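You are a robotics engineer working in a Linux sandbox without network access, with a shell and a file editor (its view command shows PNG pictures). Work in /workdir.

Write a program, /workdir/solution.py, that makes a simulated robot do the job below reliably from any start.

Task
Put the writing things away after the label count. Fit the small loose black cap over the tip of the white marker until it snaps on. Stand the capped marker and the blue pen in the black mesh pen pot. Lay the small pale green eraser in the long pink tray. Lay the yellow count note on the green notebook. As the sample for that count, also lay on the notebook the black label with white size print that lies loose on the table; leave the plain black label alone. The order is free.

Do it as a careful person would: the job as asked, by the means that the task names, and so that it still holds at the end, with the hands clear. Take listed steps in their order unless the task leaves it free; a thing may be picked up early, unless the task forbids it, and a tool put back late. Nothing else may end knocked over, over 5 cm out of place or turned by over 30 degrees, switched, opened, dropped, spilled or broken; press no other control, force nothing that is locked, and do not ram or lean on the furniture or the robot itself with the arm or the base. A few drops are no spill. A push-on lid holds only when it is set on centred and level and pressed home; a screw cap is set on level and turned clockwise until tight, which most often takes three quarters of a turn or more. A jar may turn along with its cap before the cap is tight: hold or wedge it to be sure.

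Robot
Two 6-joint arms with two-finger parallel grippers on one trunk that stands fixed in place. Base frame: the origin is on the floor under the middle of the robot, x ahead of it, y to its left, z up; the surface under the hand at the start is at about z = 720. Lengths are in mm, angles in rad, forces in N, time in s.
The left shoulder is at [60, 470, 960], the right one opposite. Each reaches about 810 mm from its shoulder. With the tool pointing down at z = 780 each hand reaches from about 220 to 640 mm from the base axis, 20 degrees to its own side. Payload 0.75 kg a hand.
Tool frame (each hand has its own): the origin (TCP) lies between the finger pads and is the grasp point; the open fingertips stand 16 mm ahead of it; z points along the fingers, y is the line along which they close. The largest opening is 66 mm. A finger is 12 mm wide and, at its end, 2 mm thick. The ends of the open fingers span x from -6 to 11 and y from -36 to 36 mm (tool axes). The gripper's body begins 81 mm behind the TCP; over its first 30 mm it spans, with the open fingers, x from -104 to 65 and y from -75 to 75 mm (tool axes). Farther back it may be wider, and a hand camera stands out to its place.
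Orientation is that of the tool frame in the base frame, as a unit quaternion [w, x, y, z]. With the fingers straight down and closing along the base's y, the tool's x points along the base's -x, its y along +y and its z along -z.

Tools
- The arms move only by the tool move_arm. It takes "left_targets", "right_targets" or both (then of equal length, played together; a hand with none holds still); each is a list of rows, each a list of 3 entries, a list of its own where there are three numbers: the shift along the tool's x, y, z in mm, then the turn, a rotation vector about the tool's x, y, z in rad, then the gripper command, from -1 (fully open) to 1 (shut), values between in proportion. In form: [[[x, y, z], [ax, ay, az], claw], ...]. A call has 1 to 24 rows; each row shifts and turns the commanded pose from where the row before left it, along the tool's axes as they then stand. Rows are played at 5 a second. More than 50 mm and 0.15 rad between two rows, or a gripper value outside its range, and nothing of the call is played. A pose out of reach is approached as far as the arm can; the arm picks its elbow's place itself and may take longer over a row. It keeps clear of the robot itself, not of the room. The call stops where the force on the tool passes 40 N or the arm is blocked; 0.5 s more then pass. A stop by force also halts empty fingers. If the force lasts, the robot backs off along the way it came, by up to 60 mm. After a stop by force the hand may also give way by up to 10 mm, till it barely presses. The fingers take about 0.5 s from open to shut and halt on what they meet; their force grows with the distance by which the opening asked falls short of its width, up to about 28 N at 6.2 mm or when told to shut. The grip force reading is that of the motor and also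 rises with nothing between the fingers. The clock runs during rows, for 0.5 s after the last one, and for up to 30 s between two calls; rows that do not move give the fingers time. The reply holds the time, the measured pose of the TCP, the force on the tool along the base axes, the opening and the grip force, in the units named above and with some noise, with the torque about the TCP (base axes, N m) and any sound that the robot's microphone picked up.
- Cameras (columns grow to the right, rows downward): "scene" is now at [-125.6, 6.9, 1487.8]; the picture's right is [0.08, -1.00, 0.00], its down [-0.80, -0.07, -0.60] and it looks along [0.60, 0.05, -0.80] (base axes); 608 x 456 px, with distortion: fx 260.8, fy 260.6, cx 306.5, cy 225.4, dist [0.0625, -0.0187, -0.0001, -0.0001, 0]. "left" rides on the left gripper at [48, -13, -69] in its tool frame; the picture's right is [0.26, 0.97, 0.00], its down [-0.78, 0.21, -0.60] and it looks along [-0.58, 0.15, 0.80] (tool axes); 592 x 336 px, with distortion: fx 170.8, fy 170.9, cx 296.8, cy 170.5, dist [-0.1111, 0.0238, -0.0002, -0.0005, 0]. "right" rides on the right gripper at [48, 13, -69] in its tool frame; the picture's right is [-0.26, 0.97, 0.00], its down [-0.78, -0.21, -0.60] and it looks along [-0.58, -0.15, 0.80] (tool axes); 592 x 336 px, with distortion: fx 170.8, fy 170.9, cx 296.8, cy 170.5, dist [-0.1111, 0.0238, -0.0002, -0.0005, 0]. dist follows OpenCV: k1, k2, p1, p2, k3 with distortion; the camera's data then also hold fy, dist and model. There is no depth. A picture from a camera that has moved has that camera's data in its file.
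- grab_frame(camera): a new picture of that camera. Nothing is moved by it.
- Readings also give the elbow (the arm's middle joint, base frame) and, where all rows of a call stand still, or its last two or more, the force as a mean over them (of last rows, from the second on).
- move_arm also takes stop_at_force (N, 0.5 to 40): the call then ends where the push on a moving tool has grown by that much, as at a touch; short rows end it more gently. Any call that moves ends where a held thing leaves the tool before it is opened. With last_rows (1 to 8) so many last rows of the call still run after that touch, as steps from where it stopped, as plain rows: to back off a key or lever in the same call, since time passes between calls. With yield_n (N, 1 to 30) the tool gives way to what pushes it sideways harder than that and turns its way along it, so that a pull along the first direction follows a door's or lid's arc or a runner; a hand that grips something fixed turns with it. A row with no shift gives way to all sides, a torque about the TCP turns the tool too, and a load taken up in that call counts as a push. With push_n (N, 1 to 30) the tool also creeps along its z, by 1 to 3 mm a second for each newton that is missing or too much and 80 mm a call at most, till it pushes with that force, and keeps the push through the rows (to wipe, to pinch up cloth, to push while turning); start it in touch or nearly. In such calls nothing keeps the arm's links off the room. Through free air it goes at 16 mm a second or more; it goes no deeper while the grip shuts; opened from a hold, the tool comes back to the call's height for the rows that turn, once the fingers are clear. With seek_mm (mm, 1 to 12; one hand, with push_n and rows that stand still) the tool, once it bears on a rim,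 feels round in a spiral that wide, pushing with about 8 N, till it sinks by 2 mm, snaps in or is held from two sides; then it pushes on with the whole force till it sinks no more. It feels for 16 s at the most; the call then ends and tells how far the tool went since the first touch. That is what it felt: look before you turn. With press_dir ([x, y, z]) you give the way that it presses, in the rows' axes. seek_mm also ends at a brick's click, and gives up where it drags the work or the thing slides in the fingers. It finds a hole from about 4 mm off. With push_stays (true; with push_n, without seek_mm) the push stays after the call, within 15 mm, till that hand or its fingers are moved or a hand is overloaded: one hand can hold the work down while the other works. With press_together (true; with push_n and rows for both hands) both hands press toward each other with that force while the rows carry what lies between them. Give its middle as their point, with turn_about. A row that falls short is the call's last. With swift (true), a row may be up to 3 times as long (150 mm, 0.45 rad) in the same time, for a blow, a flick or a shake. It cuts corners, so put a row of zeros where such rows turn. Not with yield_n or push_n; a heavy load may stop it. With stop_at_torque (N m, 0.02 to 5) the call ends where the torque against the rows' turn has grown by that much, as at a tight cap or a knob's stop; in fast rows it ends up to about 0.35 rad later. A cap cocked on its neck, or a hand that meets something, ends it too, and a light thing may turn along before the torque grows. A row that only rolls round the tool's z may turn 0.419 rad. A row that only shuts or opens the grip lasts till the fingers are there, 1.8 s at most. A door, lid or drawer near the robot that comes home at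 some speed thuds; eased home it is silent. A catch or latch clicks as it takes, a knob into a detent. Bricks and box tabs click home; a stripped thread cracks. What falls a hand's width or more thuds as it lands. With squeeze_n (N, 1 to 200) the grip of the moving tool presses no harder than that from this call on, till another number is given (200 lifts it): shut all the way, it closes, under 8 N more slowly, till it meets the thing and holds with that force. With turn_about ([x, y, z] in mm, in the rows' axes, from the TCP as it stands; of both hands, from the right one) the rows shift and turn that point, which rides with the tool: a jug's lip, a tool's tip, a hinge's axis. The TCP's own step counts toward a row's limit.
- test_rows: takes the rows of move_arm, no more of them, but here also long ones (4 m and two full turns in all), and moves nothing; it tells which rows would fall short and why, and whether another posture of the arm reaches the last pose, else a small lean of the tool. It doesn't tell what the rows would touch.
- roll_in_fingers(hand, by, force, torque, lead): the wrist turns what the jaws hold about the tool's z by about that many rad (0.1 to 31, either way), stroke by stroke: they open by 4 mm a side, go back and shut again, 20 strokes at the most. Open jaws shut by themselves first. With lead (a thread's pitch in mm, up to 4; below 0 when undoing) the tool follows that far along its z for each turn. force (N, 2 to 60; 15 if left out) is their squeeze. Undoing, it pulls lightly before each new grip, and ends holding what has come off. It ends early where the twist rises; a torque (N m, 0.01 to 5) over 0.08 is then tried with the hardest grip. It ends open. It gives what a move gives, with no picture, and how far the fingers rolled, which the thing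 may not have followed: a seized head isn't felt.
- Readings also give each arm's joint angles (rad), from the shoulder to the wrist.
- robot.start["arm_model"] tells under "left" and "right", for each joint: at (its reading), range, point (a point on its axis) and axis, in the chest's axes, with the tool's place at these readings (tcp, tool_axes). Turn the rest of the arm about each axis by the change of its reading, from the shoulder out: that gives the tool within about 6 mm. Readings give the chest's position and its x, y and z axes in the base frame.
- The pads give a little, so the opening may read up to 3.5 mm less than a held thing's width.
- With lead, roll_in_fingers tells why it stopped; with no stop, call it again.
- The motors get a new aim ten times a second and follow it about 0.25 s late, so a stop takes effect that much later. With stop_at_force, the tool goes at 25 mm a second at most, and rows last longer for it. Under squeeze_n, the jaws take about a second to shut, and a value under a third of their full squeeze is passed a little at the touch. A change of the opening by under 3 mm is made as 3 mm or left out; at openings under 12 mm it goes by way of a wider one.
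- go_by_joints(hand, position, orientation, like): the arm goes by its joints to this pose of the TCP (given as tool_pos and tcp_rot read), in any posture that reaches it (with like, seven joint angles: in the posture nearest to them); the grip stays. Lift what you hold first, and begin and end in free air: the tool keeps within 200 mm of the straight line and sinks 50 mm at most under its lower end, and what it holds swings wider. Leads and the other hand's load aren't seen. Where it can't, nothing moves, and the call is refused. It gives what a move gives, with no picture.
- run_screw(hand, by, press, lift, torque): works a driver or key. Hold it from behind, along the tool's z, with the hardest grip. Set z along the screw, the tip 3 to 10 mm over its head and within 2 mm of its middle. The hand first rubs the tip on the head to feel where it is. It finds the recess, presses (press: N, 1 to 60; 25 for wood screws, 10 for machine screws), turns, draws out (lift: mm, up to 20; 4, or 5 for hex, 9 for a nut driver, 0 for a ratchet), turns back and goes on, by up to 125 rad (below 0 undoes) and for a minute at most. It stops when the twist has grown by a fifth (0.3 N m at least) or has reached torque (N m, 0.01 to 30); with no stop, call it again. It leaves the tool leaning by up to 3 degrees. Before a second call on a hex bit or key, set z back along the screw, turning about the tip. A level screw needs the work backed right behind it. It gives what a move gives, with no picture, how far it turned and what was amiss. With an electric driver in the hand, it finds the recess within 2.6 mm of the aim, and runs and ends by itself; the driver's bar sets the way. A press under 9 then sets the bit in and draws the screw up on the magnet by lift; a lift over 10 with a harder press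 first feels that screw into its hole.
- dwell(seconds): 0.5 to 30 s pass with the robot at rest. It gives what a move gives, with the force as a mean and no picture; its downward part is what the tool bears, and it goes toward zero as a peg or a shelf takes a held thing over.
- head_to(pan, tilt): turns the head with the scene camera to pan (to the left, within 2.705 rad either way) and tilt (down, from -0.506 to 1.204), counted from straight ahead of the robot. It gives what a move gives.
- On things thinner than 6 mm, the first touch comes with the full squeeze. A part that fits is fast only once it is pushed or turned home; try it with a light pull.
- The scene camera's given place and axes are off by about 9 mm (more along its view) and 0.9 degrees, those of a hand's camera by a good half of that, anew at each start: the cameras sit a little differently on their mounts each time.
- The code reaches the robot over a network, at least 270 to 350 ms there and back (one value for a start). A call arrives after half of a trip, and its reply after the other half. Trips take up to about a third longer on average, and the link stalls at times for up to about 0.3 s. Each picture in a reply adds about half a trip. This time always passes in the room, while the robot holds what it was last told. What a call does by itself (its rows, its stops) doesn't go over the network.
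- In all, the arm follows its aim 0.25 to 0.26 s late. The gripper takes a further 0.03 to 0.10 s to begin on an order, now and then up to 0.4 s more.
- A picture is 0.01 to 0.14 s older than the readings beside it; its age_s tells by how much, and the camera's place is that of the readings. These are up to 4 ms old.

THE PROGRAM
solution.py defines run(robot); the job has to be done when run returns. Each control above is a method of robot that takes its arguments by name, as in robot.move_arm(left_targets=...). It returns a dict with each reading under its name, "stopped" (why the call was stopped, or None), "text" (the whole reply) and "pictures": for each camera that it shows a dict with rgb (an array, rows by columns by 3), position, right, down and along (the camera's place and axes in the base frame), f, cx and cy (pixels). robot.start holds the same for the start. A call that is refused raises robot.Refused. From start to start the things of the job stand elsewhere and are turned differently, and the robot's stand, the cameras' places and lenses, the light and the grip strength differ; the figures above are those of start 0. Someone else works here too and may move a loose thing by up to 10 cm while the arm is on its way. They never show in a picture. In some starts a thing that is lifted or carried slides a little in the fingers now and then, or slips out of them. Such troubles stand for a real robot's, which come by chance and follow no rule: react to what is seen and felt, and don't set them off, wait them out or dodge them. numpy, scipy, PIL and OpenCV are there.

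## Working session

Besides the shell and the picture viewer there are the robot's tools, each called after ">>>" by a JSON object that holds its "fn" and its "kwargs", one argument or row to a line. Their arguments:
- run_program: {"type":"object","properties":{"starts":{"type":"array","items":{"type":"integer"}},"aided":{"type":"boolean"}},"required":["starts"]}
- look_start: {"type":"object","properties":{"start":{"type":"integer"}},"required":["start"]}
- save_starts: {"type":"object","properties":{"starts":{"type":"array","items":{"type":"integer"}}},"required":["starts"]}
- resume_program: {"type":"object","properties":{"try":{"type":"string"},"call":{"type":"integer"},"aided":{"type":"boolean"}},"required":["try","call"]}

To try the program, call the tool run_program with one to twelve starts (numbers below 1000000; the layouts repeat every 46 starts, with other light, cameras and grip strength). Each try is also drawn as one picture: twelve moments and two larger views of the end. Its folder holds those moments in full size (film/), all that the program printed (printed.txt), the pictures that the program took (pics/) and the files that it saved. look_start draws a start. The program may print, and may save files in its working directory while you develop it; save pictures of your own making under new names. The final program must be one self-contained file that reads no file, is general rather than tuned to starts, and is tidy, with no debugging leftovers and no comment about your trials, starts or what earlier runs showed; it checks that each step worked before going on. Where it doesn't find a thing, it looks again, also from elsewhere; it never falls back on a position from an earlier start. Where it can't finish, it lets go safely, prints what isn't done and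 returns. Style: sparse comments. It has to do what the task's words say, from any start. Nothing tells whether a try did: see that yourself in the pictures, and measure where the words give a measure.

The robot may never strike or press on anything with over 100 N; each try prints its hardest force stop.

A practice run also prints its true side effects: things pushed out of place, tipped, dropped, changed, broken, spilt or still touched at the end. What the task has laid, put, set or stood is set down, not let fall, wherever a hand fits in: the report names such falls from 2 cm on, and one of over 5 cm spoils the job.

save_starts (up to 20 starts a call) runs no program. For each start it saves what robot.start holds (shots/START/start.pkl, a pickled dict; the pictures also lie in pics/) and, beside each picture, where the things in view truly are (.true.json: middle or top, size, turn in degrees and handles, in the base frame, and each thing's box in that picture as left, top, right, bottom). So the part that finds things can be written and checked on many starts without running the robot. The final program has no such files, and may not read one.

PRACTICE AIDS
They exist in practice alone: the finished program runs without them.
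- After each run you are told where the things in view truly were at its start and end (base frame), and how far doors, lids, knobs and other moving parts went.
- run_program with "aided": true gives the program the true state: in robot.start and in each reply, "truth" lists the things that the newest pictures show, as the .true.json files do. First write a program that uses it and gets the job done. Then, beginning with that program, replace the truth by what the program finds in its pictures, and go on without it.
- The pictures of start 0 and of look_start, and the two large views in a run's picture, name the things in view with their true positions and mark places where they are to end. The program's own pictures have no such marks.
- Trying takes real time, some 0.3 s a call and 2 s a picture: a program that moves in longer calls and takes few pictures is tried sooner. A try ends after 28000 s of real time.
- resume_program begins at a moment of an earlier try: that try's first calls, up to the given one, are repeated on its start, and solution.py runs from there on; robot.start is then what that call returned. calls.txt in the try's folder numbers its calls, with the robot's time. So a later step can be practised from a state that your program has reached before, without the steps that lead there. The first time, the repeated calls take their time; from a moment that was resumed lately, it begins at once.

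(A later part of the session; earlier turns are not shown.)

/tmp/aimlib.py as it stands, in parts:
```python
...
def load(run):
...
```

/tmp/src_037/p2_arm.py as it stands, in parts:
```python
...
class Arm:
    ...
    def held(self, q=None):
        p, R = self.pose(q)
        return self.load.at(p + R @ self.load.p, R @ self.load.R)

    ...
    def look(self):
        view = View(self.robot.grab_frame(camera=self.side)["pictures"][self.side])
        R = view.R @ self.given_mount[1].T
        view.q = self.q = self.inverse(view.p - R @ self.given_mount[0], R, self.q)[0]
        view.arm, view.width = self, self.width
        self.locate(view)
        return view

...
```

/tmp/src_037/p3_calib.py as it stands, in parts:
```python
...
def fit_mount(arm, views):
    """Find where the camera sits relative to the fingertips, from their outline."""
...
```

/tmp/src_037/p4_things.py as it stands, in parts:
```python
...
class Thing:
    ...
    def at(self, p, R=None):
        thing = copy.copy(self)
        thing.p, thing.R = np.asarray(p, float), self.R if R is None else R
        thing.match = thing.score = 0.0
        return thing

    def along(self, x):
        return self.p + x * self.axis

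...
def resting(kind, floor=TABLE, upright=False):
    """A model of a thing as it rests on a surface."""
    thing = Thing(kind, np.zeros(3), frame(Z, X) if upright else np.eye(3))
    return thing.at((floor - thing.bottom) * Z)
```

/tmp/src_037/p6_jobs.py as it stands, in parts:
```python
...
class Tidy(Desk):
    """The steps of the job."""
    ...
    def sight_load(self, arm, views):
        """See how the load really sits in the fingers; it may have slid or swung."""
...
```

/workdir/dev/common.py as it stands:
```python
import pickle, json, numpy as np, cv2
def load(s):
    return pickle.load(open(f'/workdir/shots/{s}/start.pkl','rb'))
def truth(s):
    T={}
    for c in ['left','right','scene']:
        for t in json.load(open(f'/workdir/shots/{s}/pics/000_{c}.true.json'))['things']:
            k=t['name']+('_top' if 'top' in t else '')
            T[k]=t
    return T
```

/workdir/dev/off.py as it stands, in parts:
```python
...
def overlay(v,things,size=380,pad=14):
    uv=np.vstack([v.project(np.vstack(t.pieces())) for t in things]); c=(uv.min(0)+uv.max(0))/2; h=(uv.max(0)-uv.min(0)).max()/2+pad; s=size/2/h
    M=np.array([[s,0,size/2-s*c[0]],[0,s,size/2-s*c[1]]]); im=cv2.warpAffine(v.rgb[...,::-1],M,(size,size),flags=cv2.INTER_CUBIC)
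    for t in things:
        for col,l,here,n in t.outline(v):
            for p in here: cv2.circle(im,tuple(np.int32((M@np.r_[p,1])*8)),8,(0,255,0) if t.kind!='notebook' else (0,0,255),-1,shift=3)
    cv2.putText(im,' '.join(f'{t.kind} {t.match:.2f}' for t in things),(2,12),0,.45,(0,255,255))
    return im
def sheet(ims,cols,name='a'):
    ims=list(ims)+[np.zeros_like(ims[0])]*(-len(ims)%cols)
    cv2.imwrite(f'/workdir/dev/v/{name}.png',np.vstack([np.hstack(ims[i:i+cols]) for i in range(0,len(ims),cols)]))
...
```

View /workdir/runs/037_start43/film.png

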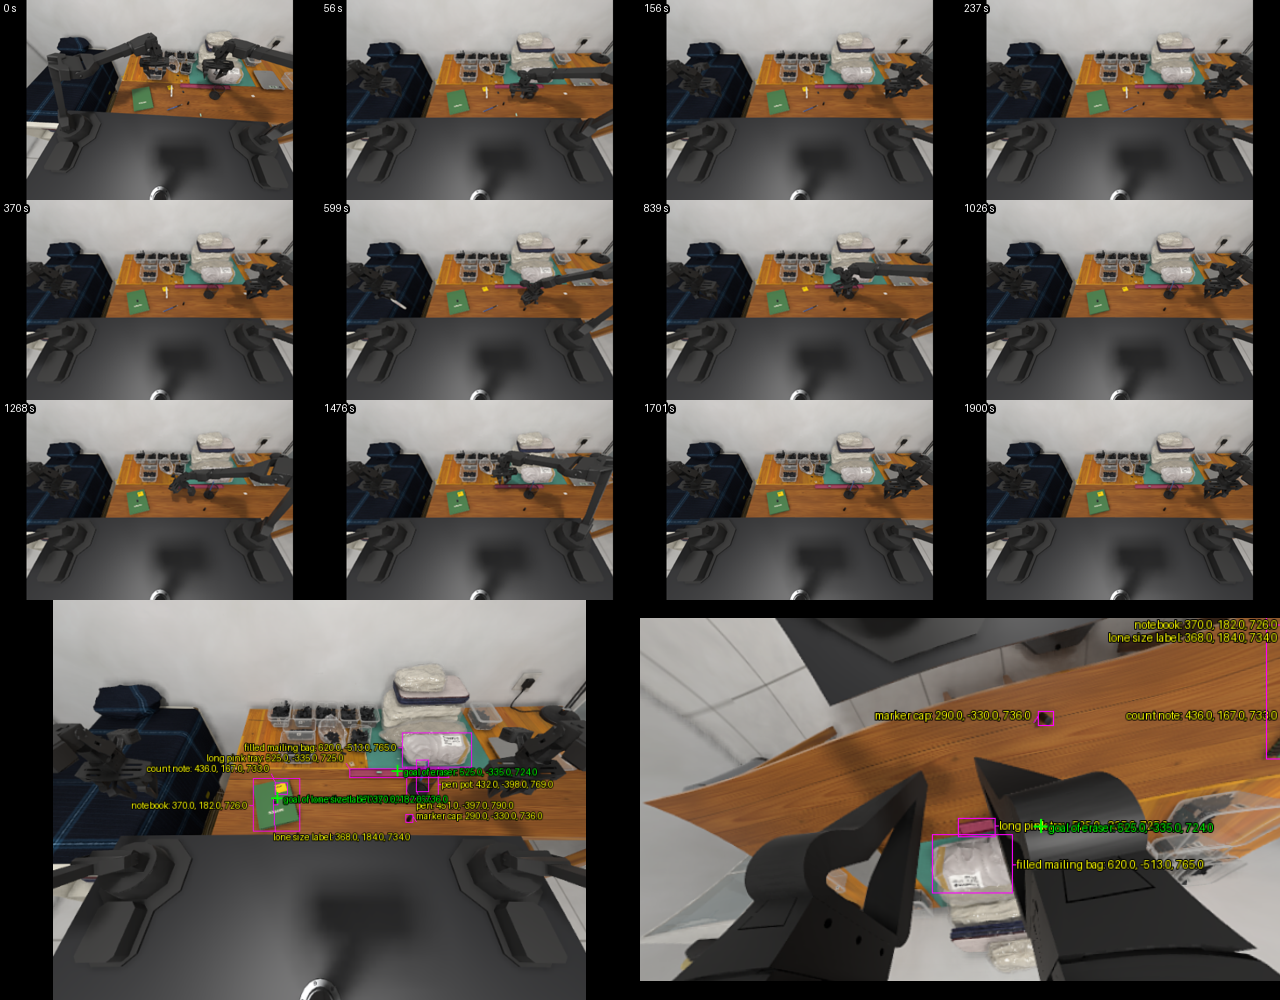

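```bash
cd /workdir; ls runs/037_start43; ls runs/037_start43/pics | wc -l; ls runs/037_start43/pics | head -20; cat runs/037_start43/printed.txt; sed -n 150,290p runs/037_start43/calls.txt | awk '{printf "%s ", $0; if (NR%5==0) print ""}'
```

```text
calls.txt
film
film.png
pics
printed.txt
solution.py
508
000_left.json
000_left.png
000_right.json
000_right.png
000_scene.json
000_scene.png
007_scene.json
007_scene.png
009_left.json
009_left.png
012_left.json
012_left.png
014_left.json
014_left.png
018_left.json
018_left.png
021_left.json
021_left.png
023_left.json
023_left.png
capped marker: the hands find no place to meet
capped marker: the marker wasn't found
capped marker: the marker wasn't found
capped marker: the marker wasn't found
capped marker: the marker wasn't found
capped marker: the marker wasn't found
capped marker: the marker wasn't found
capped marker: the marker wasn't found
capped marker: the marker wasn't found
Not done: capped marker
150 382.6 s move_arm 151 383.0 s grab_frame 152 388.9 s move_arm 153 391.4 s move_arm 154 391.7 s grab_frame 
155 395.4 s move_arm 156 395.7 s grab_frame 157 400.2 s move_arm 158 400.5 s grab_frame 159 404.6 s move_arm 
160 404.9 s grab_frame 161 410.2 s move_arm 162 433.0 s move_arm 163 434.7 s move_arm 164 435.0 s grab_frame 
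165 437.1 s move_arm 166 438.8 s move_arm 167 440.1 s move_arm 168 441.7 s move_arm 169 443.4 s move_arm 
170 445.1 s move_arm 171 446.7 s move_arm 172 449.9 s move_arm 173 451.4 s move_arm 174 453.0 s move_arm 
175 455.5 s move_arm 176 457.2 s move_arm 177 459.0 s move_arm 178 464.8 s move_arm 179 467.1 s move_arm 
180 472.9 s move_arm 181 475.5 s move_arm 182 475.9 s grab_frame 183 477.8 s move_arm 184 479.1 s move_arm 
185 480.7 s move_arm 186 482.0 s move_arm 187 483.6 s move_arm 188 485.3 s move_arm 189 486.9 s move_arm 
190 488.6 s move_arm 191 494.4 s move_arm 192 497.1 s move_arm 193 502.2 s move_arm 194 502.5 s grab_frame 
195 505.0 s move_arm 196 506.3 s move_arm 197 507.9 s move_arm 198 509.6 s move_arm 199 511.3 s move_arm 
200 513.0 s move_arm 201 518.1 s move_arm 202 523.6 s move_arm 203 524.8 s move_arm 204 525.2 s grab_frame 
205 531.9 s move_arm 206 533.1 s move_arm 207 533.5 s grab_frame 208 537.3 s move_arm 209 538.5 s move_arm 
210 538.9 s grab_frame 211 545.8 s move_arm 212 551.5 s move_arm 213 553.6 s move_arm 214 554.9 s move_arm 
215 555.2 s grab_frame 216 561.5 s move_arm 217 567.2 s move_arm 218 568.9 s move_arm 219 570.1 s move_arm 
220 570.5 s grab_frame 221 573.6 s move_arm 222 573.9 s grab_frame 223 576.7 s move_arm 224 577.9 s move_arm 
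225 578.3 s grab_frame 226 582.5 s move_arm 227 584.0 s move_arm 228 585.2 s move_arm 229 586.9 s move_arm 
230 589.0 s move_arm 231 590.7 s move_arm 232 592.5 s move_arm 233 599.3 s move_arm 234 600.4 s move_arm 
235 604.0 s move_arm 236 604.4 s grab_frame 237 608.5 s move_arm 238 608.9 s grab_frame 239 612.5 s move_arm 
240 612.9 s grab_frame 241 616.9 s move_arm 242 617.3 s grab_frame 243 623.2 s move_arm 244 625.7 s move_arm 
245 626.1 s grab_frame 246 629.7 s move_arm 247 630.1 s grab_frame 248 634.5 s move_arm 249 634.9 s grab_frame 
250 639.2 s move_arm 251 639.6 s grab_frame 252 644.9 s move_arm 253 648.8 s move_arm 254 649.1 s grab_frame 
255 652.8 s move_arm 256 653.1 s grab_frame 257 657.2 s move_arm 258 657.5 s grab_frame 259 663.5 s move_arm 
260 666.0 s move_arm 261 666.4 s grab_frame 262 670.0 s move_arm 263 670.4 s grab_frame 264 674.9 s move_arm 
265 675.2 s grab_frame 266 679.3 s move_arm 267 679.6 s grab_frame 268 684.9 s move_arm 269 697.6 s move_arm 
270 699.0 s grab_frame 271 703.1 s move_arm 272 703.5 s grab_frame 273 707.1 s move_arm 274 707.5 s grab_frame 
275 711.6 s move_arm 276 711.9 s grab_frame 277 717.9 s move_arm 278 720.4 s move_arm 279 720.7 s grab_frame 
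280 724.5 s move_arm 281 724.8 s grab_frame 282 729.3 s move_arm 283 729.6 s grab_frame 284 733.7 s move_arm 
285 734.1 s grab_frame 286 739.4 s move_arm 287 743.3 s move_arm 288 743.6 s grab_frame 289 747.3 s move_arm 
290 747.6 s grab_frame 
```

```bash
cd /workdir; cat > /tmp/m43.py <<'E'
import sys,glob,cv2,numpy as np,json,os
run=sys.argv[1]; a,b=int(sys.argv[2]),int(sys.argv[3])
fs=[f for f in sorted(glob.glob(f'/workdir/runs/{run}/pics/*.png')) if a<=int(os.path.basename(f)[:3])<=b]
ims=[]
for f in fs:
    im=cv2.resize(cv2.imread(f),(444,252)); j=json.load(open(f[:-3]+'json'))
    cv2.putText(im,os.path.basename(f)[:-4]+' '+str(np.round(j['position']).astype(int)),(3,14),0,.5,(0,255,255),1); ims.append(im)
ims+=[np.zeros_like(ims[0])]*(-len(ims)%3)
cv2.imwrite('/workdir/dev/v/a.png',np.vstack([np.hstack(ims[i:i+3]) for i in range(0,len(ims),3)]))
print(len(fs))
E
python3 /tmp/m43.py 037_start43 164 242
```

```text
16
```

View /workdir/dev/v/a.png

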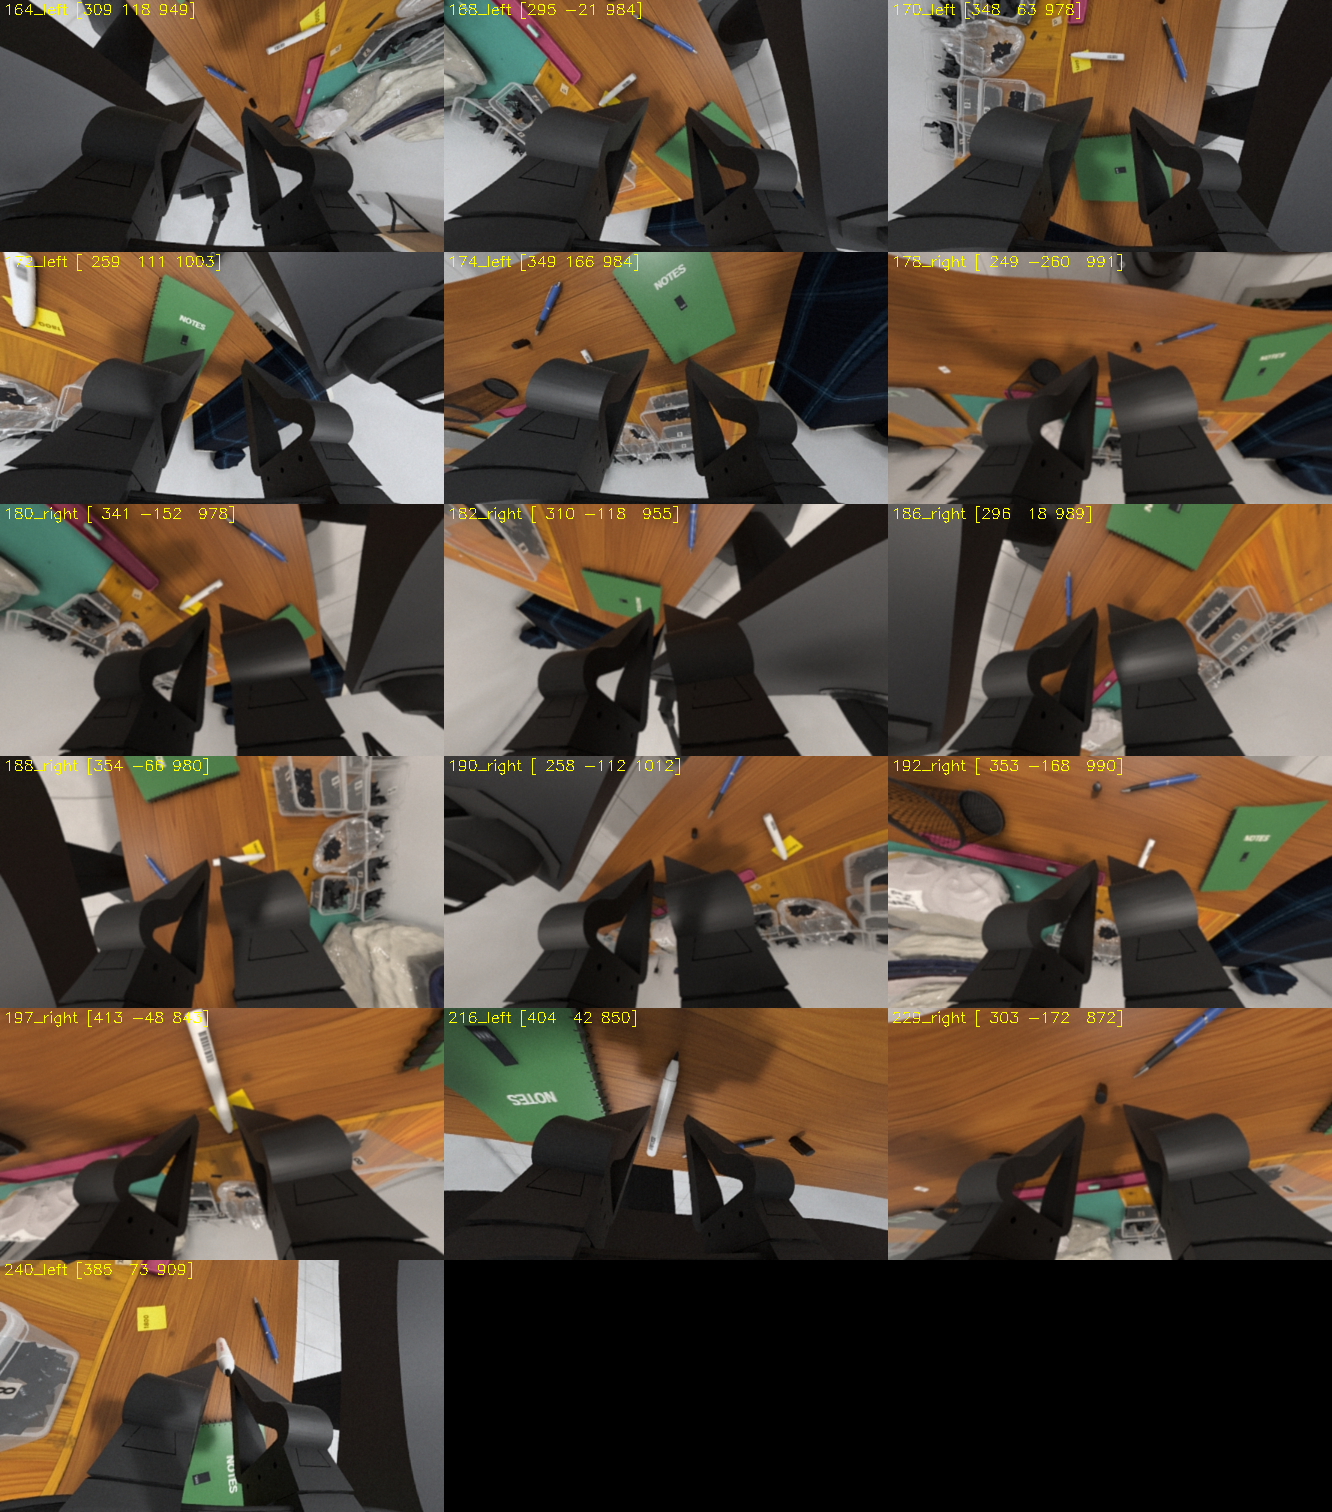

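```bash
cd /workdir; python3 /tmp/m43.py 037_start43 240 292; cat runs/037_start43/pics/240_left.json
```

```text
15
{"position": [385.1, 73.0, 908.9], "right": [-0.9764, -0.1294, 0.1727], "down": [-0.1491, 0.9831, -0.1061], "along": [-0.1561, -0.1294, -0.9793], "f": 170.8, "cx": 296.8, "cy": 170.5, "fy": 170.9, "dist": [-0.1111, 0.0238, -0.0002, -0.0005, 0], "model": "radial", "age_s": 0.023}
```

View /workdir/dev/v/a.png

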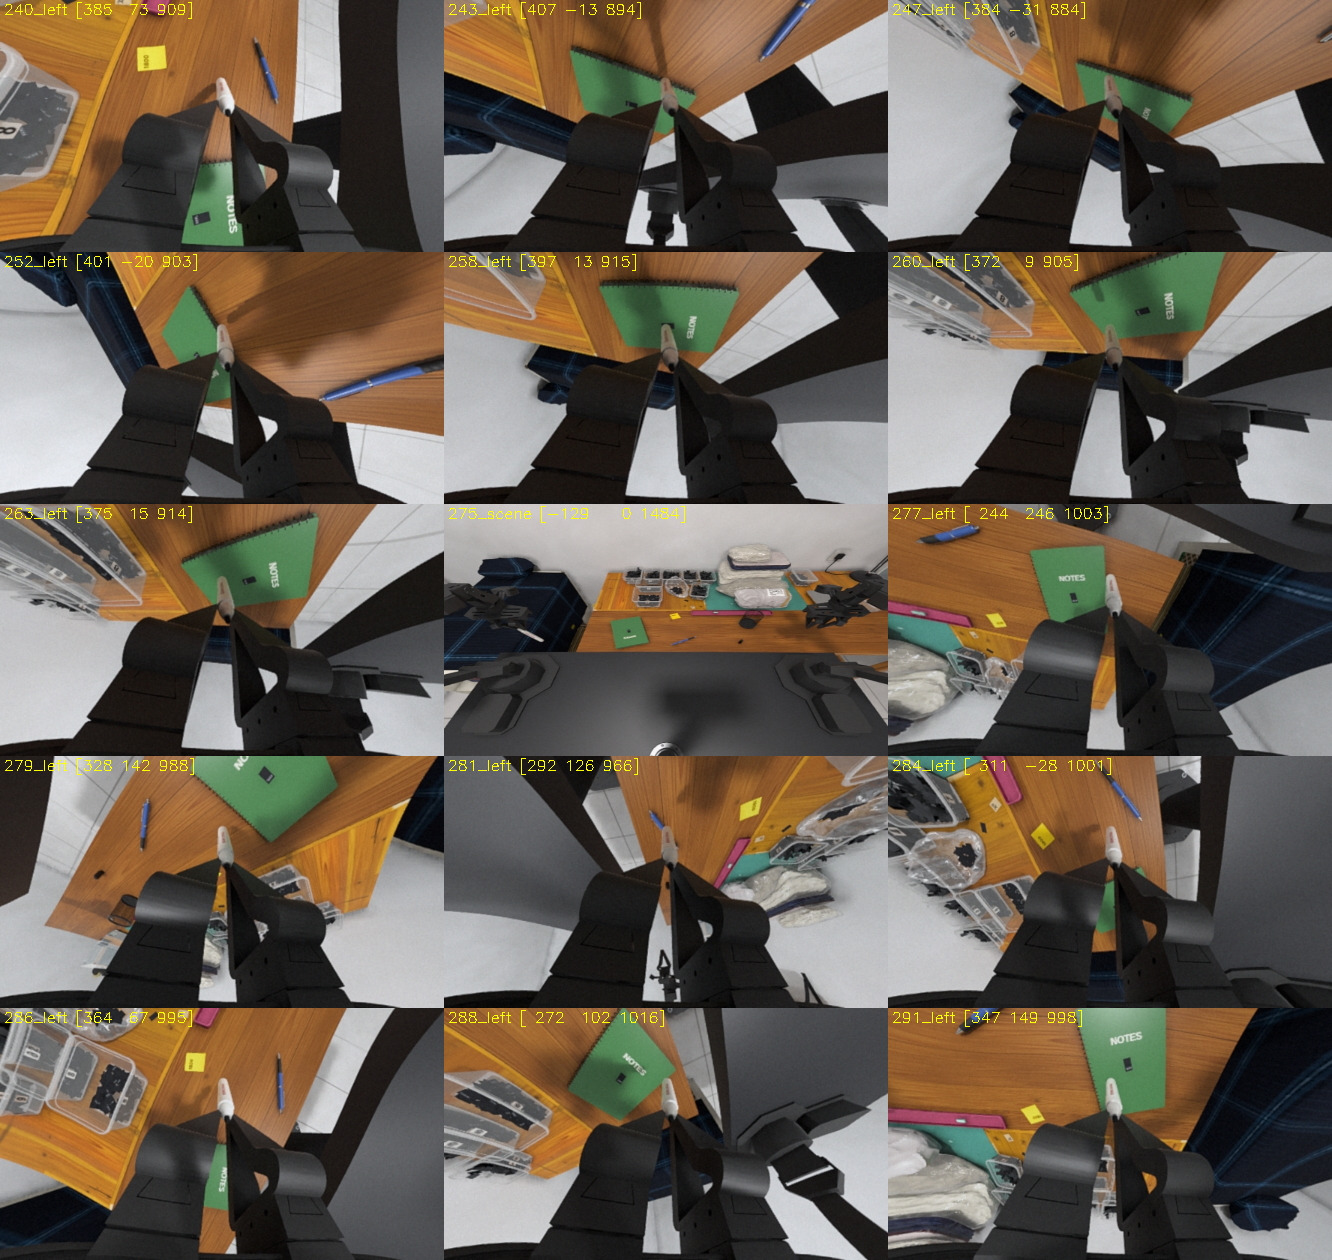

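```bash
cd /workdir; python3 /tmp/m43.py 037_start43 308 356;  sed -n 266,345p runs/037_start43/calls.txt | awk '{printf "%s ", $0; if (NR%5==0) print ""}'
```

```text
20
266 679.3 s move_arm 267 679.6 s grab_frame 268 684.9 s move_arm 269 697.6 s move_arm 270 699.0 s grab_frame 
271 703.1 s move_arm 272 703.5 s grab_frame 273 707.1 s move_arm 274 707.5 s grab_frame 275 711.6 s move_arm 
276 711.9 s grab_frame 277 717.9 s move_arm 278 720.4 s move_arm 279 720.7 s grab_frame 280 724.5 s move_arm 
281 724.8 s grab_frame 282 729.3 s move_arm 283 729.6 s grab_frame 284 733.7 s move_arm 285 734.1 s grab_frame 
286 739.4 s move_arm 287 743.3 s move_arm 288 743.6 s grab_frame 289 747.3 s move_arm 290 747.6 s grab_frame 
291 751.7 s move_arm 292 752.1 s grab_frame 293 758.0 s move_arm 294 760.5 s move_arm 295 760.8 s grab_frame 
296 764.5 s move_arm 297 764.9 s grab_frame 298 769.4 s move_arm 299 769.7 s grab_frame 300 773.8 s move_arm 
301 774.1 s grab_frame 302 779.5 s move_arm 303 792.4 s move_arm 304 794.1 s move_arm 305 794.4 s grab_frame 
306 798.5 s move_arm 307 798.9 s grab_frame 308 802.5 s move_arm 309 802.9 s grab_frame 310 807.0 s move_arm 
311 807.4 s grab_frame 312 813.3 s move_arm 313 815.8 s move_arm 314 816.2 s grab_frame 315 819.8 s move_arm 
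316 820.2 s grab_frame 317 824.6 s move_arm 318 825.0 s grab_frame 319 829.2 s move_arm 320 829.5 s grab_frame 
321 834.8 s move_arm 322 838.7 s move_arm 323 839.1 s grab_frame 324 842.8 s move_arm 325 843.2 s grab_frame 
326 847.2 s move_arm 327 847.6 s grab_frame 328 853.5 s move_arm 329 856.0 s move_arm 330 856.3 s grab_frame 
331 860.0 s move_arm 332 860.4 s grab_frame 333 864.8 s move_arm 334 865.2 s grab_frame 335 869.2 s move_arm 
336 869.6 s grab_frame 337 874.9 s move_arm 338 896.6 s move_arm 339 899.2 s move_arm 340 899.6 s grab_frame 
341 901.5 s move_arm 342 902.7 s move_arm 343 904.0 s move_arm 344 905.2 s move_arm 345 906.5 s move_arm 
```

View /workdir/dev/v/a.png

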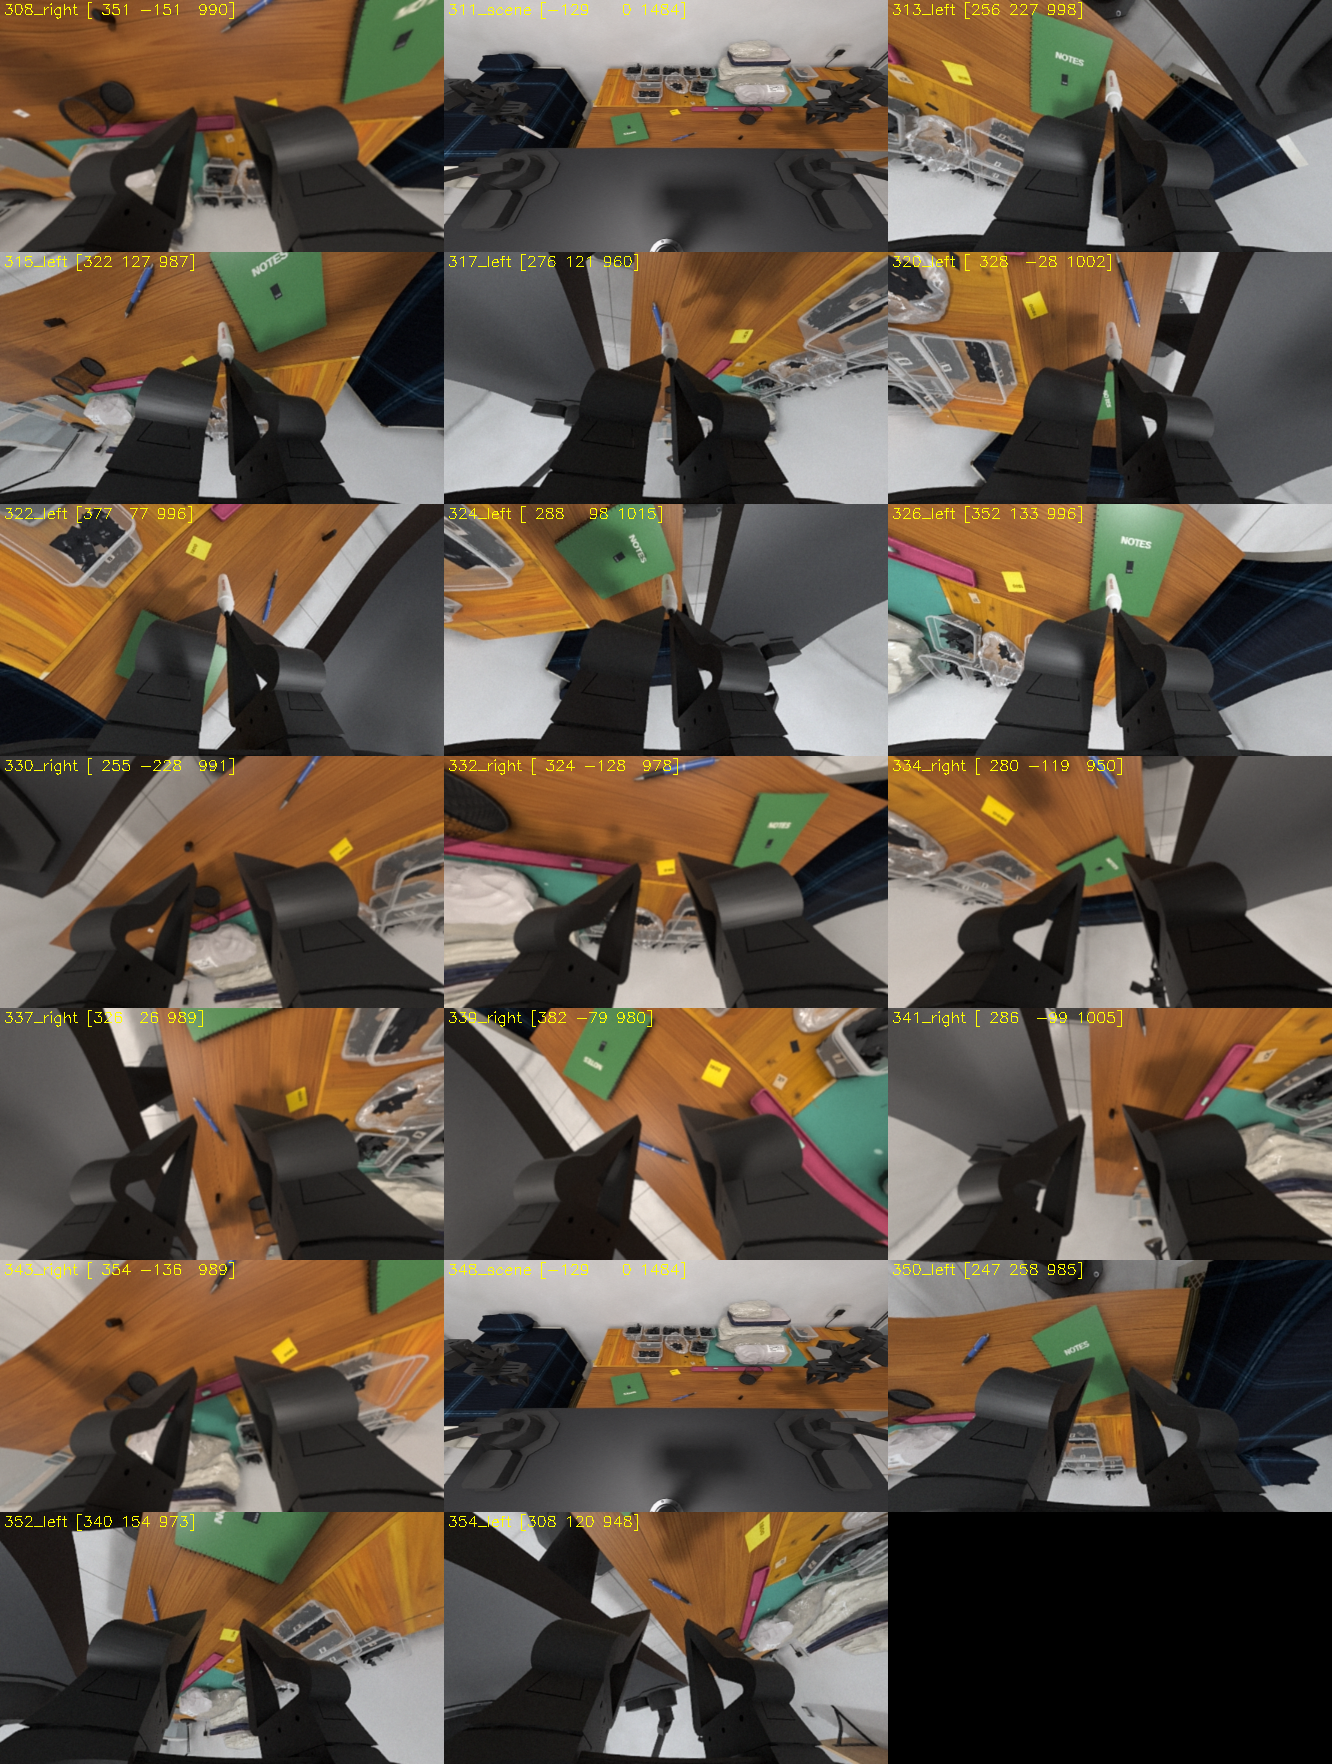

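```bash
cd /workdir; cat > /tmp/er.py <<'E'
import sys,glob,cv2,numpy as np,json,os
run=sys.argv[1]; ims=[]
for s in sys.argv[2:]:
    fs=sorted(glob.glob(f'/workdir/runs/{run}_start{s}/pics/*_right.png'))[-9:]
    c=[]
    for f in fs:
        im=cv2.imread(f); b,g,r=np.moveaxis(cv2.GaussianBlur(im,(0,0),.7).astype(np.float32)+3,-1,0)
        pink=(r>1.7*g)&(b>1.0*g)&(r>60)
        mint=(g>1.0*r)&(g<1.4*r)&(b>0.75*g)&(b<1.08*g)&(g>90)
        near=cv2.blur(pink.astype(np.float32),(15,15))
        sc=cv2.blur(mint.astype(np.float32),(5,5))*near
        y,x=np.unravel_index(sc.argmax(),sc.shape); c.append((sc.max(),f,x,y,im))
    for sc,f,x,y,im in sorted(c,key=lambda t:-t[0])[:2]:
        k=cv2.warpAffine(im,np.float32([[4,0,160-4*x],[0,4,110-4*y]]),(320,220),flags=cv2.INTER_CUBIC)
        cv2.putText(k,f'{s} {os.path.basename(f)[:-4]}',(3,14),0,.5,(0,255,255),1); ims.append(k)
ims+=[np.zeros_like(ims[0])]*(-len(ims)%4)
cv2.imwrite('/workdir/dev/v/a.png',np.vstack([np.hstack(ims[i:i+4]) for i in range(0,len(ims),4)]))
E
python3 /tmp/er.py 037 40 42 44 45 1001 2002 41 4004
```

```text
(no output)
```

View /workdir/dev/v/a.png

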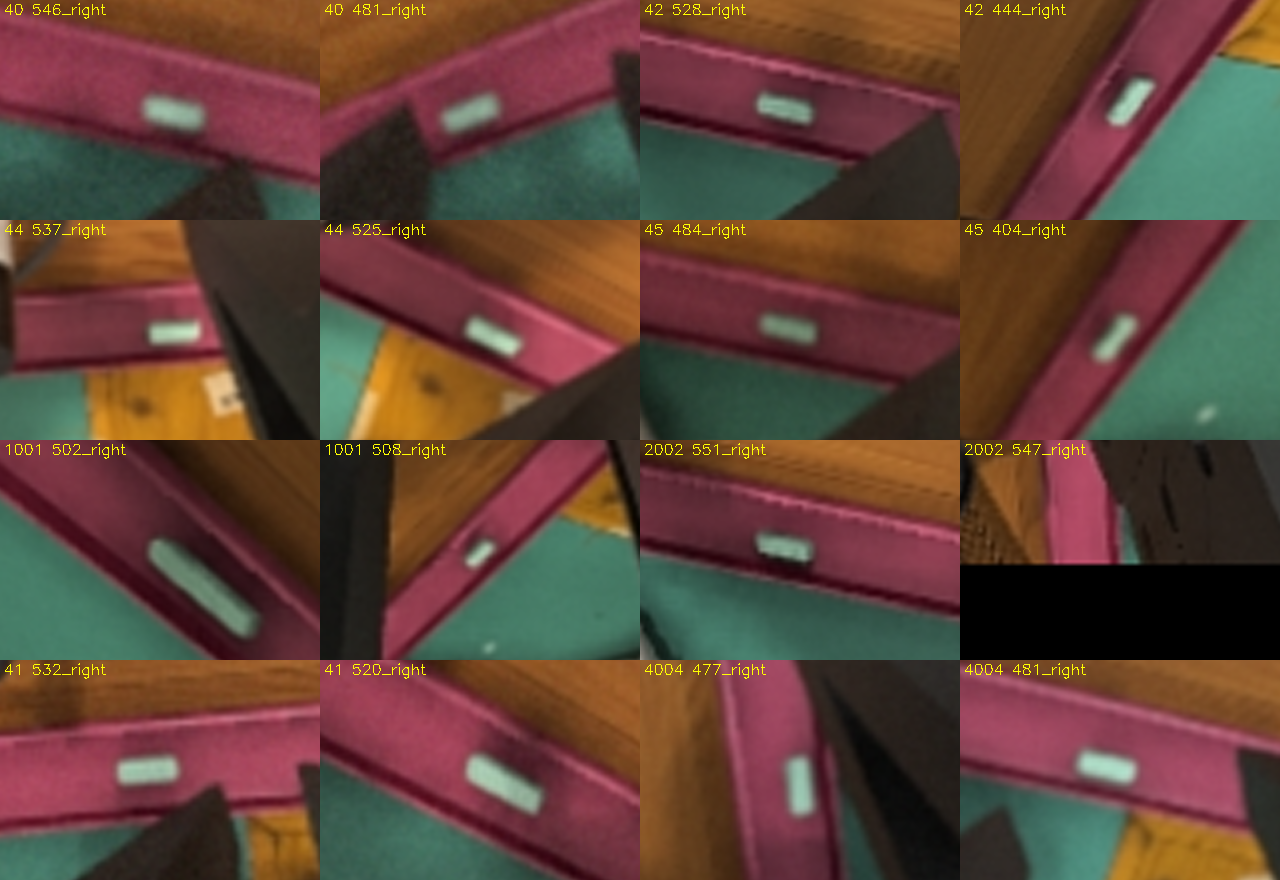

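>>> {"fn": "save_starts", "kwargs": {
  "starts": [43]
}}

```text
shots/43: start.pkl, pics/000_scene.true.json, pics/000_right.true.json, pics/000_left.true.json
```

```bash
cd /workdir; mkdir -p keep; cp /tmp/final_037.py keep/final_037.py; cp -r /tmp/src_037 keep/; cat dev/fake.py
```

```text
"""planning-only dry run on the saved layouts with a perfect robot"""
from off import *
from common import load,truth
import traceback
NAMES={'marker':'marker pen','pen':'pen','cap':'marker cap','pot':'pen pot','eraser':'eraser','note':'count note','label':'lone size label','notebook':'notebook','tray':'long pink tray'}
class FR:
    class Refused(Exception): pass
    def __init__(s,n): s.start=load(n)
def send(self,aims,openings=None,**o):
    if openings: self.opening=openings[-1]
    self.aim=aims[-1].copy(); self.q=self.goal.copy(); self.width=max(self.opening,12 if self.opening==0 else 0); CNT[0]+=1; CNT[1]+=len(aims)
CNT=[0,0]
Arm.send=send; Arm.take0=Arm.take
Arm.settle=lambda *a,**k:True
Arm.lift_off=lambda *a,**k:None
Arm.anchor=lambda *a,**k:None
def _fit(s,*a,**k):
    s.match=1; return s
Thing.fit=_fit
Arm.FRICTION=np.zeros((2,6)).tolist()
class F(Tidy):
    def look(s,arm=None,focus=None): return None
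    def refind(s,*a,**k): return 0
    def holding(s,a): return True
    def find(s,*a,**k): return None
    def touch_down(s,*a): pass
    def feel_floor(s,*a): pass
    def between_fingers(s,*a): return True
    def approach(s,*a,**k): s.printed=True; return Tidy.approach(s,*a,**k)
    def sight_load(s,*a,**k): return 1
    def confirm(s,k,a): s.done.add(k); s.ev.append(k[:4]+'!')
    def take_stock(s,v=None): pass
    def survey(s): pass
    def slide_cap_on(s):
        s.line_up(SEAT+68); s.line_up(SEAT); s.right.snapped=True; return 0
    def sight_both(s,v): pass
    def look_between(s): return []
    def drag(s,k,x): Tidy.drag(s,k,x); s.ev.append('slide')
    def lay_down(s,a,b=None,**k): Tidy.lay_down(s,a,b,**k); s.ev.append('lay-'+a.side[0])
    def grasp(s,a,k,p,R):
        t=s.things[k]; gap=s.clearance(a,PICK_WIDTH[k],[k])(p,R)
        s.ev.append(f'{a.side[0]}:{k[:4]}(p{np.degrees(np.arcsin(R[2,0])):.0f} r{np.degrees(np.arcsin(R[2,1])):.0f} s{0 if t.upright else np.degrees(np.arcsin(np.clip(R[:,1]@t.axis,-1,1))):.0f} g{gap:.0f})')
        return Tidy.grasp(s,a,k,p,R)
def setup(n,moved=None):
    T=truth(n); r=FR(n); d=F(r); d.ev=[]; d.printed=True
    for a in d.arms: a.take=lambda r:None; a.q=a.goal=a.aim=a.solve(*station(a,PARK))
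    ref=None
    for k,off in(('count note',(0,0)),('lone size label',(40,110)),('marker pen',(36,11)),('marker cap',(161,140)),('tape tag',(-83,100))):
        if k in T: ref=np.array(T[k]['centre'][:2])+off; break
    for k,off in(('count note',(0,0)),('lone size label',(40,110)),('marker pen',(36,11)),('marker cap',(161,140))):
        T.setdefault(k,{'centre':[*(ref-off),720],**({'yaw':-90} if 'marker' in k else {})})
    T.setdefault('long pink tray',{'centre':[ref[0]+26,ref[1]-295,725],'yaw':-90})
    T.setdefault('pen pot',{'centre':{1:[291,-198,0],5:[330,-260,0],15:[340,-300,0]}.get(n),'yaw':0})
    for k,nm in NAMES.items():
        if nm not in T: print('   missing',nm); continue
        t=T[nm]; m=resting(k,upright=k in('cap','pot'))
        d.things[k]=m.at(at_height(t['centre'],m.p[2]),rot(np.radians(t.get('yaw',20)+{'marker':90,'pen':180}.get(k,0))*Z)@m.R)
    d.near=ref[0]-270; d.back=d.near+325; d.end=500; d.fence(ref[1]-180)
    return d
if __name__=='__main__':
    for n in map(int,sys.argv[1:]):
        d=setup(n); t=time.time(); CNT[:]=0,0
        try: d.work()
        except Exception as e: traceback.print_exc(limit=-3)
        print(n,*d.ev,'LEFT' if d.left_to_do() else '',*d.left_to_do(),CNT,round(time.time()-t),flush=True)
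```

```bash
cd /workdir; cat > /tmp/s43.py <<'E'
import sys; sys.path.insert(0,'/workdir/dev')
from off import *
import json
from PIL import Image
class R_:
    class Refused(Exception): pass
    start=pickle.load(open('/workdir/shots/43/start.pkl','rb'))
    def grab_frame(s,camera):
        f=f'/workdir/runs/037_start43/pics/{s.n:03d}_{camera}'
        j=json.load(open(f+'.json')); j['rgb']=np.array(Image.open(f+'.png').convert('RGB'))
        return {'pictures':{camera:j}}
r=R_(); d=Tidy(r); L=d.left
own=[]
for f in sorted(glob.glob('/workdir/runs/037_start43/pics/*_left.png'))[1:8]:
    r.n=int(os.path.basename(f)[:3]); own.append(L.look())
fit_mount(L,own)
m=resting('marker'); 
L.load=m.at(np.array([-18.5,0,-4.2]),np.diag([1.,-1,-1]))
L.width=10; ims=[]
base=L.load
for n in (240,243,247,252,258,260,263,277,313,317,322,326):
    r.n=n; v=d.look(L); t=time.time()
    try: d.sight_load(L,[v])
    except Trouble as e: print(e)
    l=L.load; print(n,round(l.match,2),l.p,np.round(l.axis,2).tolist(),'tip',l.along(64.5),'tail',l.along(-64.5),round(time.time()-t,1))
    h=L.held(); h.match=l.match; ims.append(overlay(v,[h],300,30))
    if len(sys.argv)>1: L.load=base
sheet(ims,4)
E
python3 /tmp/s43.py; python3 /tmp/s43.py fresh
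```

```text
240 0.53 [-2.2 -0.5 12.6] [0.39, -0.05, -0.92] tip [ 22.9  -3.4 -46.8] tail [-27.2   2.5  72. ] 0.6
243 0.61 [ 2.5 -0.7 24.7] [0.15, 0.0, -0.99] tip [ 12.2  -0.7 -39.1] tail [-7.3 -0.7 88.4] 0.6
247 0.57 [ 0.6 -0.9 36.3] [0.1, 0.0, -1.0] tip [  7.   -0.7 -27.9] tail [ -5.8  -1.2 100.5] 0.6
252 0.96 [ 3.  -0.8 34.3] [0.08, 0.01, -1.0] tip [  8.   -0.4 -30. ] tail [-2.1 -1.3 98.6] 0.1
258 0.89 [ 3.8 -0.7 30.2] [0.07, 0.01, -1.0] tip [  8.1  -0.2 -34.1] tail [-0.6 -1.2 94.6] 0.1
260 0.61 [ 3.6 -0.6 30.5] [0.07, 0.01, -1.0] tip [  8.4  -0.2 -33.8] tail [-1.3 -1.  94.8] 0.1
263 0.87 [ 3.9 -0.6 28.4] [0.07, 0.01, -1.0] tip [  8.3  -0.1 -36. ] tail [-0.5 -1.1 92.7] 0.1
277 0.92 [ 4.6 -0.3 34. ] [0.09, -0.01, -1.0] tip [ 10.4  -1.  -30.2] tail [-1.2  0.3 98.2] 0.1
313 0.95 [ 5.5 -0.6 35.9] [0.07, -0.0, -1.0] tip [  9.8  -0.8 -28.5] tail [  1.3  -0.5 100.3] 0.1
317 0.88 [ 5.3 -0.9 36.9] [0.07, -0.0, -1.0] tip [  9.8  -1.  -27.5] tail [  0.7  -0.9 101.2] 0.1
322 0.92 [ 5.6 -0.6 35.9] [0.06, -0.01, -1.0] tip [  9.6  -1.  -28.5] tail [  1.6  -0.2 100.3] 0.1
326 0.91 [ 5.1 -0.5 39.1] [0.08, -0.01, -1.0] tip [ 10.   -1.  -25.2] tail [  0.2   0.  103.5] 0.1
240 0.53 [-2.2 -0.5 12.6] [0.39, -0.05, -0.92] tip [ 22.9  -3.4 -46.8] tail [-27.2   2.5  72. ] 0.7
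243 0.37 [-2.6  0.5 15.1] [0.31, -0.03, -0.95] tip [ 17.3  -1.4 -46.2] tail [-22.5   2.4  76.4] 0.7
247 0.5 [-2.5  0.5 14.9] [0.29, -0.03, -0.96] tip [ 16.6  -1.5 -46.7] tail [-21.5   2.5  76.5] 0.7
252 0.78 [-9.4 -0.1 22.1] [0.43, -0.01, -0.9] tip [ 18.5  -0.4 -36. ] tail [-37.4   0.3  80.2] 0.7
258 0.48 [-9.2  0.3 23. ] [0.34, -0.03, -0.94] tip [ 12.5  -1.5 -37.7] tail [-30.9   2.   83.7] 0.7
260 0.46 [-15.7  -0.1  20.9] [0.57, -0.03, -0.82] tip [ 21.1  -1.7 -32.1] tail [-52.6   1.6  73.8] 0.7
263 0.4 [1.9 0.4 5.6] [0.29, -0.03, -0.96] tip [ 20.8  -1.6 -56. ] tail [-17.    2.5  67.2] 0.7
277 0.64 [ -4.5  -0.6 -22.2] [0.3, -0.01, 0.95] tip [15.1 -1.3 39.3] tail [-24.1   0.2 -83.6] 0.8
313 0.71 [-1.8 -0.3 17.5] [0.38, -0.07, -0.92] tip [ 22.6  -4.7 -42.1] tail [-26.3   4.1  77. ] 0.7
317 0.61 [-10.2  -0.2 -17.7] [0.47, -0.04, 0.88] tip [20.  -2.7 39.3] tail [-40.4   2.3 -74.6] 0.7
322 0.62 [ -6.3  -0.  -22.1] [0.34, -0.01, 0.94] tip [15.8 -0.8 38.5] tail [-28.4   0.7 -82.6] 0.8
326 0.67 [ -4.6  -0.3 -22.3] [0.32, -0.02, 0.95] tip [16.1 -1.6 38.8] tail [-25.3   1.1 -83.3] 0.7
```

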